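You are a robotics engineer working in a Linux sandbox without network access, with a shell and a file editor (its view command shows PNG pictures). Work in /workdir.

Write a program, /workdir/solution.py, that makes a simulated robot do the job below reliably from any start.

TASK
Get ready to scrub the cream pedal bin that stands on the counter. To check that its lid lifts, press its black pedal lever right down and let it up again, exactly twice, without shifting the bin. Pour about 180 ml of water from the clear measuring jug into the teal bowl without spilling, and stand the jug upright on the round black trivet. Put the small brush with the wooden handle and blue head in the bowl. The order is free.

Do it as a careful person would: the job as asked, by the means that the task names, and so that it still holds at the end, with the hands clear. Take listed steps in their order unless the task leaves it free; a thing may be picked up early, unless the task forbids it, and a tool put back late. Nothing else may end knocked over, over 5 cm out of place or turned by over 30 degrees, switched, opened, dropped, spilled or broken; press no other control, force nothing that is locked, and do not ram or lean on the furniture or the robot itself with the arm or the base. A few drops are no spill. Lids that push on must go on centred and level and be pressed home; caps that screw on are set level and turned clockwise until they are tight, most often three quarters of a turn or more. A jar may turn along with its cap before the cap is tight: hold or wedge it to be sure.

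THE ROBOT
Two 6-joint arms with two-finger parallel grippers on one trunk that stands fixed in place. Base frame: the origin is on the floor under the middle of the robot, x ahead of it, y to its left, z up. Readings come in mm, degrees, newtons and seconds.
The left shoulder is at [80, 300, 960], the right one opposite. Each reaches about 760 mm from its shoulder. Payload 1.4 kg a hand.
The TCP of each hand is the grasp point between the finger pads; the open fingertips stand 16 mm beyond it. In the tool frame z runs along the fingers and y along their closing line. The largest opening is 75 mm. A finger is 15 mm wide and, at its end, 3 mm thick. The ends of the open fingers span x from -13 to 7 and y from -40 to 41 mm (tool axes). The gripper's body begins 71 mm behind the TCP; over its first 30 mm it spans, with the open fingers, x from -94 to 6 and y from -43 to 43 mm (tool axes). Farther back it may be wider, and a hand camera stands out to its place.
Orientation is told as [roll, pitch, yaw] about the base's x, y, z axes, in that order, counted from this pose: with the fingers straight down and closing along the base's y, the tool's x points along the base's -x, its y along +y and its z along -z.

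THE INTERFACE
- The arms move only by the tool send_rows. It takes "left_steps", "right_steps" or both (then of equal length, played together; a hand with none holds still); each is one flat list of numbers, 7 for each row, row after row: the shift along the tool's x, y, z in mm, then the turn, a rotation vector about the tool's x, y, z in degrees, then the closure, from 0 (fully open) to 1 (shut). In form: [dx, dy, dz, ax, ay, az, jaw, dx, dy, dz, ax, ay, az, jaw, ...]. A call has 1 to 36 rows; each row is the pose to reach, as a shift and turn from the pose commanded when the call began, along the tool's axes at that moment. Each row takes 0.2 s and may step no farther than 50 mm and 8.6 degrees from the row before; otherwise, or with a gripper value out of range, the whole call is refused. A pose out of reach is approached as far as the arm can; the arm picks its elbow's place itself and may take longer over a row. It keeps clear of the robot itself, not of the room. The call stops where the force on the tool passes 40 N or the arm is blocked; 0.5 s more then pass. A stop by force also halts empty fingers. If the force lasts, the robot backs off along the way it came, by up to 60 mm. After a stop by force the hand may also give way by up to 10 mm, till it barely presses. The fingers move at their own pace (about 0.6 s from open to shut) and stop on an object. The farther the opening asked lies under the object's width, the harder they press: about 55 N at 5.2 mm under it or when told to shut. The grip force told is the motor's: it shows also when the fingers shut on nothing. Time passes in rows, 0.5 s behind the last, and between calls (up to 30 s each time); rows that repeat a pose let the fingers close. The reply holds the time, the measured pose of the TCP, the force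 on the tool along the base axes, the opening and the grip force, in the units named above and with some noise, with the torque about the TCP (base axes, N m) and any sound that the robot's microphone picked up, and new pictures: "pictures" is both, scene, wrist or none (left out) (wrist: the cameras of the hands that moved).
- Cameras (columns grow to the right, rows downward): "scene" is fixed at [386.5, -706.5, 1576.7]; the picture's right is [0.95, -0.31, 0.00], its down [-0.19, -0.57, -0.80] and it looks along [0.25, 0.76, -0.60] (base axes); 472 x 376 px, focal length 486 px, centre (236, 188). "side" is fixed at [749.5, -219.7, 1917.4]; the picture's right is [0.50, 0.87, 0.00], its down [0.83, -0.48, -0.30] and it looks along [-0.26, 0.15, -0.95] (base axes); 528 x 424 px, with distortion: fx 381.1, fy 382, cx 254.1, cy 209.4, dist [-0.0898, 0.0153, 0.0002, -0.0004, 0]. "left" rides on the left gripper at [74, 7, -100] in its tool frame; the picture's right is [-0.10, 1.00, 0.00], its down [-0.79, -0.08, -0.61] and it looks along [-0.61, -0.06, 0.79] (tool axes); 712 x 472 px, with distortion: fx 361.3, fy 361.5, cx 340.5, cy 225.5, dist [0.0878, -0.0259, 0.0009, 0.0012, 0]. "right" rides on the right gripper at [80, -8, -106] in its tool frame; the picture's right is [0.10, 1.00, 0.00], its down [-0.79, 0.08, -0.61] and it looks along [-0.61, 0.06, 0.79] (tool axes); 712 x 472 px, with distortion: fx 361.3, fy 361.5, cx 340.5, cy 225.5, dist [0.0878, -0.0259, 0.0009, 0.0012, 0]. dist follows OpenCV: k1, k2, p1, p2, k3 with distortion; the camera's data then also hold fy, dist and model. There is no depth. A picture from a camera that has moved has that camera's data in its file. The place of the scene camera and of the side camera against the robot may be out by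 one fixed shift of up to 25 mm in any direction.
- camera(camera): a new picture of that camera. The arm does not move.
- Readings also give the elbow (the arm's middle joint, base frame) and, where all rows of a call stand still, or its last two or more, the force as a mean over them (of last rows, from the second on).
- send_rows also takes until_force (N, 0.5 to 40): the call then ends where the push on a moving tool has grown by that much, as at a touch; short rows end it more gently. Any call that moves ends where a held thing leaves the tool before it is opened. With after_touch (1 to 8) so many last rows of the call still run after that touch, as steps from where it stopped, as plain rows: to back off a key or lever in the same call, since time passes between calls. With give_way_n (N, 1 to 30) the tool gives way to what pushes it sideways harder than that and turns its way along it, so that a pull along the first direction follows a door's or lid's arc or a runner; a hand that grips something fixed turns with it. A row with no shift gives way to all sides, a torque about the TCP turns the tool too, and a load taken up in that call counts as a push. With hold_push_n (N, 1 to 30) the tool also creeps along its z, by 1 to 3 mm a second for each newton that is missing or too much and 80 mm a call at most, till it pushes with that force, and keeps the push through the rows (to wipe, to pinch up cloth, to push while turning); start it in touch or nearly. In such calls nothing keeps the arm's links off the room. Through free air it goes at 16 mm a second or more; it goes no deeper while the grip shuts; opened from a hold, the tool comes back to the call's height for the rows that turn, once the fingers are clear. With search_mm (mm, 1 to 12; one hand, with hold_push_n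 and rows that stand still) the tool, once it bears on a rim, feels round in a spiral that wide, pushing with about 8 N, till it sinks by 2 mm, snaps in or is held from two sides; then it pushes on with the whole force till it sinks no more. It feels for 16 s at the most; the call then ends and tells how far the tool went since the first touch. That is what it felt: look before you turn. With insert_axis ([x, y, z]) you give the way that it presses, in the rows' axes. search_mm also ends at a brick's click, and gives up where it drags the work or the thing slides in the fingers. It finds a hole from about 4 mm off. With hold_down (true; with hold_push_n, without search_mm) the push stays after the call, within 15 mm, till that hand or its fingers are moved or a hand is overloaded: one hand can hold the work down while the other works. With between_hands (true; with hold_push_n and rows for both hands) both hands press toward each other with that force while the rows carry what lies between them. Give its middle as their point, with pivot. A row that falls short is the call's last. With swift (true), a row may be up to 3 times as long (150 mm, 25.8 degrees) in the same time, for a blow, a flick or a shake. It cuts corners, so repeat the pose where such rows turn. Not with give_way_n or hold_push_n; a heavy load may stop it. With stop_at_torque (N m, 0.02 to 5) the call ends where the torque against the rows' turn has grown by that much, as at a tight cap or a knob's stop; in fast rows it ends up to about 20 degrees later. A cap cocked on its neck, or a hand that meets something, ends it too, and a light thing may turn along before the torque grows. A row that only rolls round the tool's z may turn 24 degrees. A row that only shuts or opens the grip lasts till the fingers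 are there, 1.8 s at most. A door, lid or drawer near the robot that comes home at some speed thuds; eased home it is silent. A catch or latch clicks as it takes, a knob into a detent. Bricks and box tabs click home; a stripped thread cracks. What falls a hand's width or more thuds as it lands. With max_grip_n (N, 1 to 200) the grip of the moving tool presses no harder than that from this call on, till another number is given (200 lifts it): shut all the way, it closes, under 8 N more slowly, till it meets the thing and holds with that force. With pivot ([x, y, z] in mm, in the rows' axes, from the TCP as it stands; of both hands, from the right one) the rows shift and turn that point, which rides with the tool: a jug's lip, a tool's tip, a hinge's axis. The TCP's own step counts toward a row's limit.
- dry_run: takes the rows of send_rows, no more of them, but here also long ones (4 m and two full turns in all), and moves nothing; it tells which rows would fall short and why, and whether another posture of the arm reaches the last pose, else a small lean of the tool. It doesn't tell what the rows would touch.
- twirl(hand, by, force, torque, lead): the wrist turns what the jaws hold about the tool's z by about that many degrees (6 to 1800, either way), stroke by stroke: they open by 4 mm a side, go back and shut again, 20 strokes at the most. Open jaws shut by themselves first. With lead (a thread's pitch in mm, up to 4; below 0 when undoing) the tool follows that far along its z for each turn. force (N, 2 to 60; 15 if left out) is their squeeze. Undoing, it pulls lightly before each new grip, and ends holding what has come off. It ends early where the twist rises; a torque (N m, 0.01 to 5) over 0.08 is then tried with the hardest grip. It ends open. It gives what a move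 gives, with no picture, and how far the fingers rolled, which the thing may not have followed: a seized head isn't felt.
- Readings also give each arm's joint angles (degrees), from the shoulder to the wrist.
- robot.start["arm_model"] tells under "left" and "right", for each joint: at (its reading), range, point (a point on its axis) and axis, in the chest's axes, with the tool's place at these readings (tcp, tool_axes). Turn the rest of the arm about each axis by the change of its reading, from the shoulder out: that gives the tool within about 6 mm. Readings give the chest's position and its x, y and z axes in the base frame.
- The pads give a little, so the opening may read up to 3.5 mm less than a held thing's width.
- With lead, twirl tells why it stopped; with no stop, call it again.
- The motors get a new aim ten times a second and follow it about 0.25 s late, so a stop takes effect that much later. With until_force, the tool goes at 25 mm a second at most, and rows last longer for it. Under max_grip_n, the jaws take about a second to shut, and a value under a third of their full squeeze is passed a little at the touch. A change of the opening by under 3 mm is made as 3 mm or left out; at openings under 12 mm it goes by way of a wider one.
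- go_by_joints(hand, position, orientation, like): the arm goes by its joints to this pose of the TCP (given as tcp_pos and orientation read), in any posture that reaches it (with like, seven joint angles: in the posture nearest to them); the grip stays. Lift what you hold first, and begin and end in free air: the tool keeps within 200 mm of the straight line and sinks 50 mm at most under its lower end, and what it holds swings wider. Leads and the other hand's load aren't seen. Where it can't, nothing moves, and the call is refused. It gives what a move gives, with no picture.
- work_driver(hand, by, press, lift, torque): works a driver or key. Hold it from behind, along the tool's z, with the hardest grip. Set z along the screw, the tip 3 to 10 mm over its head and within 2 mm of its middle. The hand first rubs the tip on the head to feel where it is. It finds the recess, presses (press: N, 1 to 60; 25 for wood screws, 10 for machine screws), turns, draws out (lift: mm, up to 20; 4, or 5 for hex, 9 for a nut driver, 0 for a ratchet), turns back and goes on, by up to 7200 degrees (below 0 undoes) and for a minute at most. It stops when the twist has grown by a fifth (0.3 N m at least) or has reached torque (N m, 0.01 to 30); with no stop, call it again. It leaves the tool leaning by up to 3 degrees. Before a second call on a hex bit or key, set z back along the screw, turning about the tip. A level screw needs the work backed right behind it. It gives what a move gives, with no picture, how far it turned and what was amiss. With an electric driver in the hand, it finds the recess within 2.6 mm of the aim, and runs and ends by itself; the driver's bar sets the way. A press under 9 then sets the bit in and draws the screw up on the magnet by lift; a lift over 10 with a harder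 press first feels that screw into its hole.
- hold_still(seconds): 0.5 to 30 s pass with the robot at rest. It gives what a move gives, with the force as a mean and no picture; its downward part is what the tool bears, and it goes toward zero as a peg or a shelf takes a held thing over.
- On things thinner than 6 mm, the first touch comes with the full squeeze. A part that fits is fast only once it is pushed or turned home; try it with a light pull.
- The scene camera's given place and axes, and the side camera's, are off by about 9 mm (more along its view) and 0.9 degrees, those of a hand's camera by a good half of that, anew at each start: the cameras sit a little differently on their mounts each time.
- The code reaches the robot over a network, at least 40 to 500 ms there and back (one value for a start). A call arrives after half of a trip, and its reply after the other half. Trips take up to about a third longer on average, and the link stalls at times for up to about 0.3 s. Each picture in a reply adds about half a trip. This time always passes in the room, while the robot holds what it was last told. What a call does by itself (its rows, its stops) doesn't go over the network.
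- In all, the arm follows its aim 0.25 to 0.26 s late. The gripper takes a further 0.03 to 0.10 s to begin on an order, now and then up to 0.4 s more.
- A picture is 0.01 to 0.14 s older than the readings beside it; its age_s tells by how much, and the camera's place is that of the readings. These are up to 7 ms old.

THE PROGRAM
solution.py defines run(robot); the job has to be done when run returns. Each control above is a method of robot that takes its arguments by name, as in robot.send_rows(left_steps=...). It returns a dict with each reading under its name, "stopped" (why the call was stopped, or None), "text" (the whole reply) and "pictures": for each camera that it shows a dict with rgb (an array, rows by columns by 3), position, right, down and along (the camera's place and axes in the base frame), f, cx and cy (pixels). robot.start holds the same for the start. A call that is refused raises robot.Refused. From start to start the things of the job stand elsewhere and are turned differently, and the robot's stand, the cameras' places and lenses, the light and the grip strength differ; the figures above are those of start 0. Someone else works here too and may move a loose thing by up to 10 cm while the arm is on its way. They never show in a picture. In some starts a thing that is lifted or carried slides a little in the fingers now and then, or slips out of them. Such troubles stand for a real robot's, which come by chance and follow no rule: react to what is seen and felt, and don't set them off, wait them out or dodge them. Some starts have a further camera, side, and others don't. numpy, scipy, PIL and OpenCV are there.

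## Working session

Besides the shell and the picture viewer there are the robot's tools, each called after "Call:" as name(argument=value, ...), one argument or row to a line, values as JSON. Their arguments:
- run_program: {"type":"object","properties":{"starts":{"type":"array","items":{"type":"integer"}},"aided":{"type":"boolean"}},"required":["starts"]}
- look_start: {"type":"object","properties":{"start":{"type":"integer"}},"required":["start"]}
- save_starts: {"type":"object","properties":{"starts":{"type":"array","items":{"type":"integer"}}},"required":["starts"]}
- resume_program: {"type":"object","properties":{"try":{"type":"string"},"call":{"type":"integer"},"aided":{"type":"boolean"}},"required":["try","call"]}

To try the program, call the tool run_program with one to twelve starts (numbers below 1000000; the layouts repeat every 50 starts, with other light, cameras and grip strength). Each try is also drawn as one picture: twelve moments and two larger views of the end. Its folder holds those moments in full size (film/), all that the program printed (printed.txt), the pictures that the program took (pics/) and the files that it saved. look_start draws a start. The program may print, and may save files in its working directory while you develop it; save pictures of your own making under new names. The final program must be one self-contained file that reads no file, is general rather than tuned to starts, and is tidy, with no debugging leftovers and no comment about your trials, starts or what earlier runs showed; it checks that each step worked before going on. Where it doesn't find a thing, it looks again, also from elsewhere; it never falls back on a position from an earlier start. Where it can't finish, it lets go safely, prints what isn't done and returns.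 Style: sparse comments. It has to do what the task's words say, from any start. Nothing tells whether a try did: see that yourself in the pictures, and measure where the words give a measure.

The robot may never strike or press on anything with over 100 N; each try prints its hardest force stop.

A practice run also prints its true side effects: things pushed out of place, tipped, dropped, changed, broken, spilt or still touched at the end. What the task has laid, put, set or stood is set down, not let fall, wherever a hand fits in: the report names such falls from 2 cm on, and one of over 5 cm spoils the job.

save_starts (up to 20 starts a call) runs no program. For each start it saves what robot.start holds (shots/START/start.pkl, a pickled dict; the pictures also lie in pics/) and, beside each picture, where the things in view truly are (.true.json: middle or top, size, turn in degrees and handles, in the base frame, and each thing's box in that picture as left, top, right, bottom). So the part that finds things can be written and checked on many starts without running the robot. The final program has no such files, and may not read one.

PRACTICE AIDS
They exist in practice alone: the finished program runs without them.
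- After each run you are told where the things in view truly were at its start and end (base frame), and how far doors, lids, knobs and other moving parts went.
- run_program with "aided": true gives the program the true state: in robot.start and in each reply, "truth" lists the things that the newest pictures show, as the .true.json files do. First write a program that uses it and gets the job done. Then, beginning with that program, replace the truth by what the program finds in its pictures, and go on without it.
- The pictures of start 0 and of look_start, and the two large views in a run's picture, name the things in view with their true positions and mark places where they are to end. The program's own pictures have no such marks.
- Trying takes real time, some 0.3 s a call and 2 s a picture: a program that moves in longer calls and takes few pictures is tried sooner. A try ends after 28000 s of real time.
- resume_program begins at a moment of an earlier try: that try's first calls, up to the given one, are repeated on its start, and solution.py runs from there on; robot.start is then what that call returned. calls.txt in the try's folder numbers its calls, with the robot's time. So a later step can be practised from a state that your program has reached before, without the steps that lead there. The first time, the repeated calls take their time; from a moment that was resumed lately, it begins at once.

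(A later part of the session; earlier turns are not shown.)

View /workdir/view/a.png

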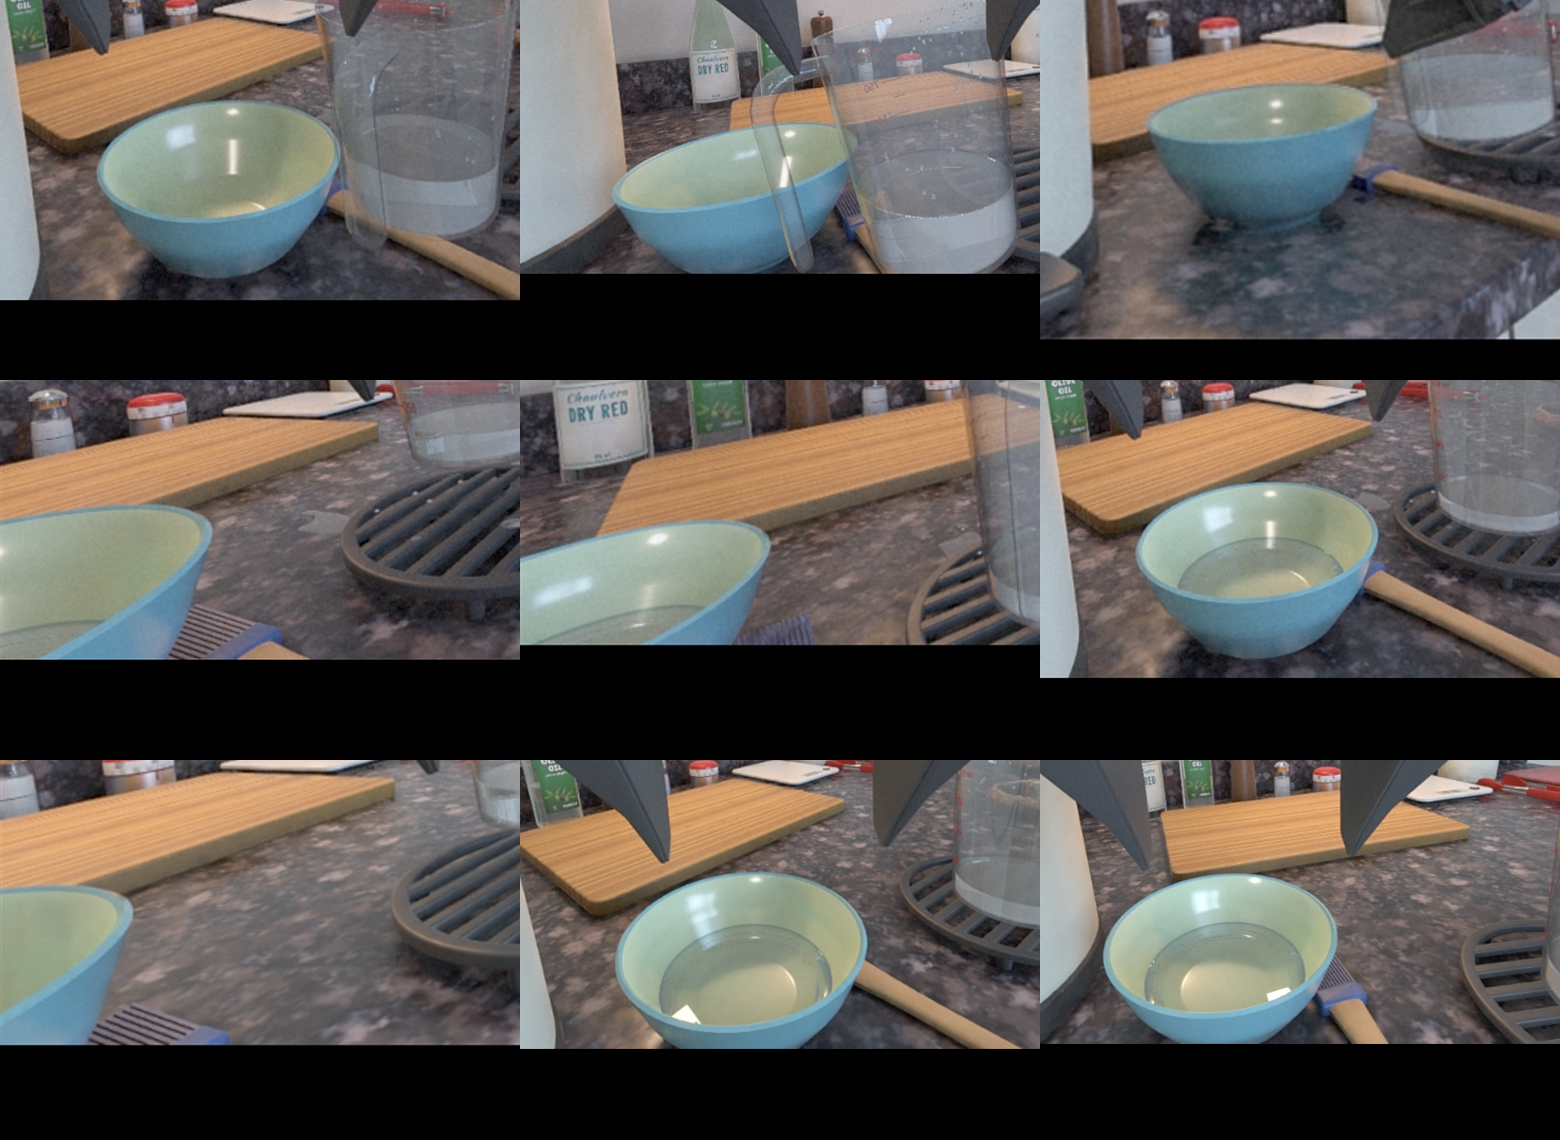

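```bash
cd /workdir && cat dev/build.sh && wc -l dev/parts/*.py && cat dev/parts/0_head.py dev/parts/1_*.py
```

```text
cd /workdir/dev; cat parts/*.py $1 fmt.py spy.py > ../solution.py; python -c "import sys; sys.path.insert(0,'..'); sys.dont_write_bytecode=True; import solution"
  209 dev/parts/0_head.py
  211 dev/parts/1_view.py
  361 dev/parts/2_shapes.py
  239 dev/parts/3_arm.py
  227 dev/parts/4_scene.py
  369 dev/parts/5_job.py
 1616 total
"""Try the bin's pedal twice, pour 180 ml into the bowl, stand the jug on the trivet
and lay the brush in the bowl.

Lengths are in mm and angles in degrees; poses are 4x4 matrices in the base frame.
"""
from contextlib import suppress
from functools import cached_property, lru_cache

import cv2
import numpy as np
from numpy.linalg import inv, norm
from scipy.spatial.distance import cdist
from scipy.spatial.transform import Rotation

COUNTER = 915.0
POUR_ML = 180.0
X, Y, Z = np.eye(3)


class Trouble(Exception):
    """A step has not worked."""


class NoVantage(Trouble):
    """No free hand can get to a view of a thing."""


# ---------------------------------------------------------------- geometry

def sin(degrees):
    return np.sin(np.radians(degrees))


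def cos(degrees):
    return np.cos(np.radians(degrees))


def heading(v):
    return np.degrees(np.arctan2(v[..., 1], v[..., 0]))


def wrap(degrees):
    return (degrees + 180) % 360 - 180


def unit(v):
    return v / (norm(v, axis=-1, keepdims=True) + 1e-9)


def vec(*parts):
    return np.stack(np.broadcast_arrays(*parts), -1).astype(float)


def grid(*axes):
    return vec(*np.meshgrid(*axes, indexing="ij")).reshape(-1, len(axes))


def pose(shift=(0, 0, 0), turn=(0, 0, 0)):
    """Poses from shifts and rotation vectors."""
    shift, turn = np.broadcast_arrays(np.asarray(shift, float), np.radians(turn))
    T = np.zeros(shift.shape[:-1] + (4, 4))
    T[..., :3, :3] = Rotation.from_rotvec(turn.reshape(-1, 3).copy()).as_matrix().reshape(shift.shape + (3,))
    T[..., :3, 3] = shift
    T[..., 3, 3] = 1
    return T


def turn_of(T):
    return Rotation.from_matrix(T[..., :3, :3]).as_rotvec(degrees=True)


def tilt_of(T):
    return np.degrees(np.arccos(np.clip(T[..., 2, 2], -1, 1)))


def turned(axis, degrees):
    return pose(turn=np.multiply.outer(degrees, axis))


def standing(x, y, yaw=0.0, z=COUNTER):
    return pose(vec(x, y, z), vec(0, 0, yaw))


def carry(T, points):
    """Points given in the frames T, in the frame that T is given in."""
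    points = np.asarray(points, float)
    if points.ndim == 1:
        return T[..., :3, :3] @ points + T[..., :3, 3]
    return points @ np.swapaxes(T[..., :3, :3], -1, -2) + T[..., None, :3, 3]


def tool(place, yaw, lean, roll=0.0):
    """A hand whose fingers lean from straight down toward the heading yaw."""
    return pose(place, vec(0, 0, yaw)) @ turned(Y, 180.0 - lean) @ turned(Z, roll)


def within(A, B, mm, degrees):
    change = inv(A) @ B
    return (norm(change[..., :3, 3], axis=-1) < mm) & (norm(turn_of(change), axis=-1) < degrees)


def between(A, B, mm, degrees):
    """Even steps from A, which is left out, to B."""
    shift, turn = B[:3, 3] - A[:3, 3], turn_of(inv(A) @ B)
    count = int(max(1, np.ceil(norm(shift) / mm), np.ceil(norm(turn) / degrees)))
    share = np.arange(1, count + 1)[:, None] / count
    return pose(share * shift) @ A @ pose(turn=share * turn)


def through(poses, mm, degrees):
    return np.concatenate([between(A, B, mm, degrees) for A, B in zip(poses, poses[1:])])


def robust_fit(residuals, x, sigma, scales):
    """Least squares that shuts out ever smaller outliers, with a prior around zero."""
    for scale in scales:
        r = residuals(x)
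        J = np.array([residuals(x + 1e-3 * step) - r for step in np.eye(len(x))]).T / 1e-3
        JW = J.T / (1 + (r / scale) ** 2) ** 2 / scale
        x = x - np.linalg.solve(JW @ J + np.diag(sigma ** -2.0), JW @ r + x / sigma ** 2)
    return x


def climb(score, x, spread, rounds=14, count=120):
    """The best parameters near x and their score; score takes many sets at once."""
    random = np.random.default_rng(0)
    best = mean = np.array(x, float)
    cover = np.diag(np.square(spread, dtype=float))
    for _ in range(rounds):
        trials = np.vstack([best, mean, random.multivariate_normal(mean, cover, count)])
        scores = score(trials)
        elite = trials[np.argsort(-scores)[:count // 8]]
        cover = 0.3 * cover + 0.7 * (elite - mean).T @ (elite - mean) / len(elite)
        best, mean = elite[0], elite.mean(0)
    return best, scores.max()


def peaks(score, trials, count, apart):
    """The best of the trials, no two of them nearer than apart in all parameters."""
    scores = np.concatenate([score(part) for part in np.array_split(trials, len(trials) // 500 + 1)])
    found = []
    while len(found) < count and np.isfinite(scores).any():
        found.append(trials[scores.argmax()])
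        scores[(abs(trials - found[-1]) < apart).all(1)] = -np.inf
    return found


# -------------------------------------------------------------- kinematics

BASES = {"left": vec(60, 300, 960), "right": vec(60, -300, 960)}
SHOULDER, UPPER_ARM, FOREARM, WRIST = 20.0, 264.0, 252.2, 74.0
TCP = vec(43.8, 0, 166.4)
CHAIN = ((0 * Z, Z), (SHOULDER * X, Y), (UPPER_ARM * Z, Y), (FOREARM * Z, Y), (WRIST * Z, -X), (0 * Z, Z))
LOWEST = vec(-100, -70, 18, -70, -83, -109)
HIGHEST = vec(100, 114, 158, 97, 83, 109)
STIFFNESS = vec(80, 80, 80, 10, 10, 10) * 1000 * np.pi / 180  # N mm per degree
FRICTION = vec(0.15, 0.45, 0.35, 0.25, 0.1, 0.2)  # degrees by which a joint trails its command


def links(base, q):
    """The frames of the six joints and of the tool."""
    T, frames = pose(base), []
    for (shift, axis), angle in zip(CHAIN, np.moveaxis(q, -1, 0)):
        T = T @ pose(shift, np.multiply.outer(angle, axis))
        frames.append(T)
    return frames + [T @ pose(TCP)]


def forward(base, q):
    return links(base, q)[-1]


def inverse(base, T):
    """Joint angles for tool poses; beyond reach the elbow's angle is zero."""
    x, z = T[..., :3, 0], T[..., :3, 2]
    wrist = carry(T, -TCP) - base
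    swing = heading(wrist)
    out, across = vec(cos(swing), sin(swing), 0), vec(-sin(swing), cos(swing), 0)
    pitch = heading(vec(z[..., 2], (z * out).sum(-1))) % 360
    side = np.degrees(np.arcsin(np.clip((z * across).sum(-1), -1, 1)))
    hinge = cos(pitch)[..., None] * out - sin(pitch)[..., None] * Z
    roll = heading(vec((hinge * x).sum(-1), (np.cross(hinge, x) * z).sum(-1)))
    span = vec(wrist[..., 2] - WRIST * cos(pitch), (wrist * out).sum(-1) - WRIST * sin(pitch) - SHOULDER)
    bend = ((span ** 2).sum(-1) - UPPER_ARM ** 2 - FOREARM ** 2) / (2 * UPPER_ARM * FOREARM)
    elbow = np.degrees(np.arccos(np.clip(bend, -1, 1)))
    shoulder = heading(span) - heading(vec(UPPER_ARM + FOREARM * cos(elbow), FOREARM * sin(elbow)))
    return vec(swing, shoulder, elbow, pitch - shoulder - elbow, side, roll)


def joint_room(q):
    return np.minimum(q - LOWEST, HIGHEST - q).min(-1)


def give(base, q, load):
    """How far the soft joints yield; load tells a force and where it acts from the tool's pose."""
    *joints, T = links(base, q)
    force, at = load(T)
    levers = [np.cross(J[..., :3, :3] @ axis, at - J[..., :3, 3]) for J, (_, axis) in zip(joints, CHAIN)]
    return vec(*((lever * force).sum(-1) for lever in levers)) / STIFFNESS


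def droop(q):
    """What the hand's own weight adds to the joints' angles, unseen by the motors."""
    return vec(0, 1.7, -1.4, 0.9, 0.3, 0) * give(0 * Z, q, lambda T: (-Z, carry(T, (-44, 0, -110))))


def read_pose(reply, hand):
    turn = Rotation.from_euler("xyz", reply[hand + "_orientation"], degrees=True).as_rotvec(degrees=True)
    return pose(reply[hand + "_tcp_pos"], turn) @ turned(Y, 180.0)

# ---------------------------------------------------------------- pictures

# The open right hand as its own camera sees it, in the tool frame; the left is its mirror image.
HAND_OUTLINE = (
    [(-24.3, -58.3, -68.1), (3.8, -61.8, -68.1), (5.9, -60.4, -62.5), (5.7, -60.4, -51), (7, -58.6, -47.4),
     (6.6, -44.2, -12), (6.3, -39.6, 15.7), (4.7, -37.4, 16.6), (-5.5, -37.4, 16.7), (-19.1, -37.5, 1.9),
     (-41.1, -37.8, -33.4)],
    [(7.4, -24.5, -63.2), (7.6, -5.7, -63.3), (5.8, -3.2, -63.2), (3.2, -2, -63.2), (1.3, -2.3, -69.4)],
    [(0.6, -1.5, -69.7), (0.5, 18.8, -69.7)],
    [(-51.1, 37.6, -45.7), (-19.1, 37.5, 1.3), (-5.5, 37.4, 16.7), (4.7, 37.5, 16.6), (6.2, 39.5, 15.7),
     (6.7, 44.1, -12), (7.8, 60.2, -54), (8.1, 60, -62), (-36, 59.9, -62.1)])
FINGER = np.array([(6, 0, 17), (-6, 0, 17), (7, 2, 16), (8, 23, -50), (8, 24, -70), (8, 0, -70), (-19, 0, 2),
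                   (-67, 0, -70), (-67, 23, -70)], float)
PALM = grid((-90, 8), (-62, 62), (-125, -63))
ONE = 4096  # stands for 1.0 in a layer


def sample(image, pixels):
    flat = np.clip(pixels, -9, 9999).reshape(-1, pixels.shape[-2], 2).astype(np.float32)
    return cv2.remap(image, flat, None, cv2.INTER_LINEAR).reshape(pixels.shape[:-1] + image.shape[2:])


def line(corners, step=4.0):
    """Points along a line through the corners, each with a second point that gives its direction."""
    corners = np.asarray(corners, float)
    run = np.r_[0, np.cumsum(norm(np.diff(corners, axis=0), axis=1))]
    count = max(1, round(run[-1] / step))
    at = (np.arange(count) + 0.5) * run[-1] / count + vec(0, 0.1)[:, None]
    return vec(*(np.interp(at, run, part) for part in corners.T))


def lines(*parts):
    return np.concatenate(parts, -2)


def placed(T, outline):
    return np.stack([carry(T, points) for points in outline])


def layer(count):
    """Keep only the latest few images that a method makes, and as short integers, to save memory."""
    return lambda make: lru_cache(count)(lambda *key: np.round(ONE * make(*key)).astype(np.int16))


class View:
    """A picture with its camera's pose T."""

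    def __init__(self, picture):
        self.rgb = np.ascontiguousarray(picture["rgb"], np.uint8)
        self.focal = vec(picture["f"], picture.get("fy", picture["f"]))
        self.centre = vec(picture["cx"], picture["cy"])
        self.dist = np.array(picture.get("dist", np.zeros(5)), float)
        axes = Rotation.from_matrix(vec(picture["right"], picture["down"], picture["along"]))
        self.T = pose(picture["position"], axes.as_rotvec(degrees=True))
        self.free = np.ones(self.rgb.shape[:2], np.uint8)

    @property
    def eye(self):
        return self.T[:3, 3]

    def project(self, points, T=None):
        p = carry(inv(self.T if T is None else T), points)
        depth = np.maximum(p[..., 2], 1.0)
        x, y = p[..., 0] / depth, p[..., 1] / depth
        k1, k2, p1, p2, k3 = self.dist
        r = np.minimum(x * x + y * y, 2.0)
        gain = 1 + r * (k1 + r * (k2 + r * k3)) + np.clip(2 * (p1 * y + p2 * x), -0.1, 0.1)
        return vec(x * gain + p2 * r, y * gain + p1 * r) * self.focal + self.centre

    def rays(self, pixels):
        flat = ((pixels - self.centre) / self.focal).reshape(-1, 1, 2)
        flat = cv2.undistortPointsIter(flat, np.eye(3), self.dist, None, None, (3, 20, 1e-7))[:, 0]
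        return vec(flat[:, 0], flat[:, 1], 1)

    def hide(self, points, T=None):
        """Leave out what lies behind the hull of these points."""
        hull = cv2.convexHull(np.clip(self.project(points, T), -4000, 4000).round().astype(np.int32))
        cv2.fillConvexPoly(self.free, hull, 0)
        cv2.polylines(self.free, [hull], True, 0, 7)

    @cached_property
    def features(self):
        grey = cv2.cvtColor(self.rgb, cv2.COLOR_RGB2GRAY)
        grey = (255 * (grey / max(grey.max(), 1)) ** 0.7).astype(np.uint8)
        sift = cv2.SIFT_create(2000, contrastThreshold=0.012)
        keys, marks = sift.detectAndCompute(grey, self.free)
        if len(keys) < 2:
            return np.ones((2, 3)), np.zeros((2, 128))
        return self.rays(np.array([key.pt for key in keys])), np.float16(np.sqrt(marks / marks.sum(1, keepdims=True)))

    @layer(10)
    def edges(self):
        """Edge directions as doubled angles, so that speckle cancels; faint edges count like strong ones."""
        image = cv2.GaussianBlur(np.sqrt(self.rgb + np.float32(10)), (0, 0), 0.7)
        across, down = cv2.Scharr(image, -1, 1, 0), cv2.Scharr(image, -1, 0, 1)
        power = (across ** 2 + down ** 2).sum(2)
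        scale = power + cv2.GaussianBlur(power, (0, 0), 3) + 3 * np.percentile(power, 20) + 0.1
        return np.dstack([(down ** 2 - across ** 2).sum(2) / scale, -2 * (across * down).sum(2) / scale])

    @layer(10)
    def redness(self):
        """How far each pixel stands out in red from those around it."""
        light = np.log(cv2.GaussianBlur(self.rgb + np.float32(10), (0, 0), 0.5))
        red = light[..., 0] - light[..., 1]
        red -= cv2.GaussianBlur(red, (0, 0), 5)
        return red / np.sqrt(red ** 2 + cv2.GaussianBlur(red ** 2, (0, 0), 4) + 0.02 ** 2)

    @layer(10)
    def tints(self):
        light = np.log(cv2.GaussianBlur(self.rgb, (0, 0), 1.2) + np.float32(6))
        tints = light[..., ::2] - light[..., 1:2]
        return np.dstack([tints - np.median(tints, (0, 1)), light[..., 1] - np.percentile(light[..., 1], 90)])

    @layer(24)
    def softened(self, source, blur):
        return cv2.GaussianBlur(np.float32(source(self).T * self.free.T).T, (0, 0), blur) / ONE

    # Each test tells for each point how well it fits, up to 1, and whether it is in the picture.

    def resembles(self, points, tint):
        """A tint is the logarithm of red over green, blue over green and brightness."""
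        pixels = self.project(points)
        off, shown = (sample(self.tints(), pixels) / ONE - tint) / vec(0.22, 0.2, 0.8), sample(self.free, pixels)
        return np.exp(-0.5 * (off ** 2).sum(-1)) * shown, shown

    def printed(self, points, legible, blur):
        pixels = self.project(points)
        return legible * sample(self.softened(View.redness, blur), pixels) / ONE, legible * sample(self.free, pixels)

    def follows(self, outline, blur):
        pixels, ahead = self.project(outline)
        (x, y), edge = np.moveaxis(unit(ahead - pixels), -1, 0), sample(self.softened(View.edges, blur), pixels) / ONE
        return edge[..., 0] * (x * x - y * y) + edge[..., 1] * 2 * x * y, sample(self.free, pixels)


def matches(a, b, most=120):
    """The rays of two views toward the same spots."""
    (rays_a, marks_a), (rays_b, marks_b) = a.features, b.features
    likeness = np.float32(marks_a) @ np.float32(marks_b).T
    index, partner = np.arange(len(likeness)), likeness.argmax(1)
    first, mutual = likeness[index, partner], likeness.max(0)[partner]
    likeness[index, partner] = 0
    good = (first == mutual) & (1 - first < 0.65 * (1 - likeness.max(1)))
    pairs = np.stack([rays_a[good], rays_b[partner[good]]], 1)
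    if len(pairs) < 20:
        return pairs[:0]
    _, fits = cv2.findEssentialMat(pairs[:, 0, :2].copy(), pairs[:, 1, :2].copy(), np.eye(3), cv2.RANSAC, 0.999, 0.003)
    if fits is None or fits.sum() < 15:
        return pairs[:0]
    return np.random.default_rng(0).permutation(pairs[fits[:, 0] > 0])[:most]


class Ties:
    """Spots seen in pairs of views."""

    def __init__(self, views, pairs):
        found = [matches(views[a], views[b]) for a, b in pairs]
        self.rays = np.concatenate(found)
        self.views = np.repeat(pairs, [len(rays) for rays in found], axis=0)
        self.on_counter = np.zeros(len(self.rays), bool)

    def sights(self, cameras):
        T = cameras[self.views.T]
        return (*unit(np.einsum("knij,nkj->kni", T[..., :3, :3], self.rays)), *T[..., :3, 3])

    def errors(self, cameras):
        """In about pixels: how far the rays pass each other, and how far they meet off the counter."""
        a, b, eye_a, eye_b = self.sights(cameras)
        normal_a, normal_b = np.cross(eye_b - eye_a, a), np.cross(eye_b - eye_a, b)
        passing = (normal_a * b).sum(1) / np.sqrt((normal_a ** 2 + normal_b ** 2).sum(1) + 1)
        spot = eye_a + a * ((COUNTER - eye_a[:, 2]) / np.minimum(a[:, 2], -0.01))[:, None]
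        height = (np.cross(unit(spot - eye_b), b) * unit(normal_b)).sum(1)
        return 500 * np.r_[passing, 0.7 * height[self.on_counter]]

    def find_counter(self, cameras, doubt=24):
        """Mark the spots that lie in one nearly level plane at about the counter's height."""
        a, b, eye_a, eye_b = self.sights(cameras)
        normal = np.cross(b, np.cross(a, b))
        depth = ((eye_b - eye_a) * normal).sum(1) / ((a * normal).sum(1) + 1e-9)
        x, y, z = (eye_a + a * depth[:, None]).T
        slack = 0.7 + abs(depth * a[:, 2]) / (500 * norm(normal, axis=1) + 1)

        def lying_in(plane):
            height, along, across = plane.T[..., None]
            return (abs(z - height - along * (x - np.median(x)) - across * (y - np.median(y))) < slack) & (a[:, 2] < -0.12)

        planes = grid(*(np.arange(-n, n + 1) for n in (doubt, doubt // 2, doubt // 4))) / vec(1, 400, 400) + COUNTER * X
        self.on_counter = lying_in(peaks(lambda plane: lying_in(plane).mean(1), planes, 1, 1)[0])


def fit_mount(hand, views, mount):
    """The camera's true pose on the hand, from the outline of the open fingers."""
    side = 1 if hand == "right" else -1
    outline = (lines(*map(line, HAND_OUTLINE)) * vec(1, side, 1))[::side]
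    mean = np.log(np.mean([view.rgb for view in views], (0, 3)) + 15).astype(np.float32)

    def contrast(x, image, reach):
        here, ahead = (views[0].project(points, mount @ pose(x[:, :3], x[:, 3:])) for points in outline)
        out = reach * unit(ahead - here)[..., ::-1] * vec(1, -1)
        outer, inner = sample(image, here + out), sample(image, here - out)
        steps = np.where(np.minimum(outer, inner) < 2.7, 0.4, np.tanh(1.5 * (outer - inner)))
        return steps.mean(1) - 0.003 * (x[:, 3:] ** 2).sum(1)

    rough = cv2.GaussianBlur(mean, (0, 0), 4)
    trials = grid(np.arange(-15, 16, 3), np.arange(-15, 16, 3), np.arange(-32, 33, 4), 0, 0, 0)
    x = peaks(lambda x: contrast(x, rough, 7), trials, 1, 1)[0]
    for reach in (4, 1):
        image = cv2.GaussianBlur(mean, (0, 0), 0.7 * reach)
        x, score = climb(lambda x: contrast(x, image, reach), x, (0.4 * reach, 0.4 * reach, 0.6 * reach, 0.3, 0.3, 0.3), 20)
    return mount @ pose(x[:3], x[3:]) if score > 0.15 else mount
```

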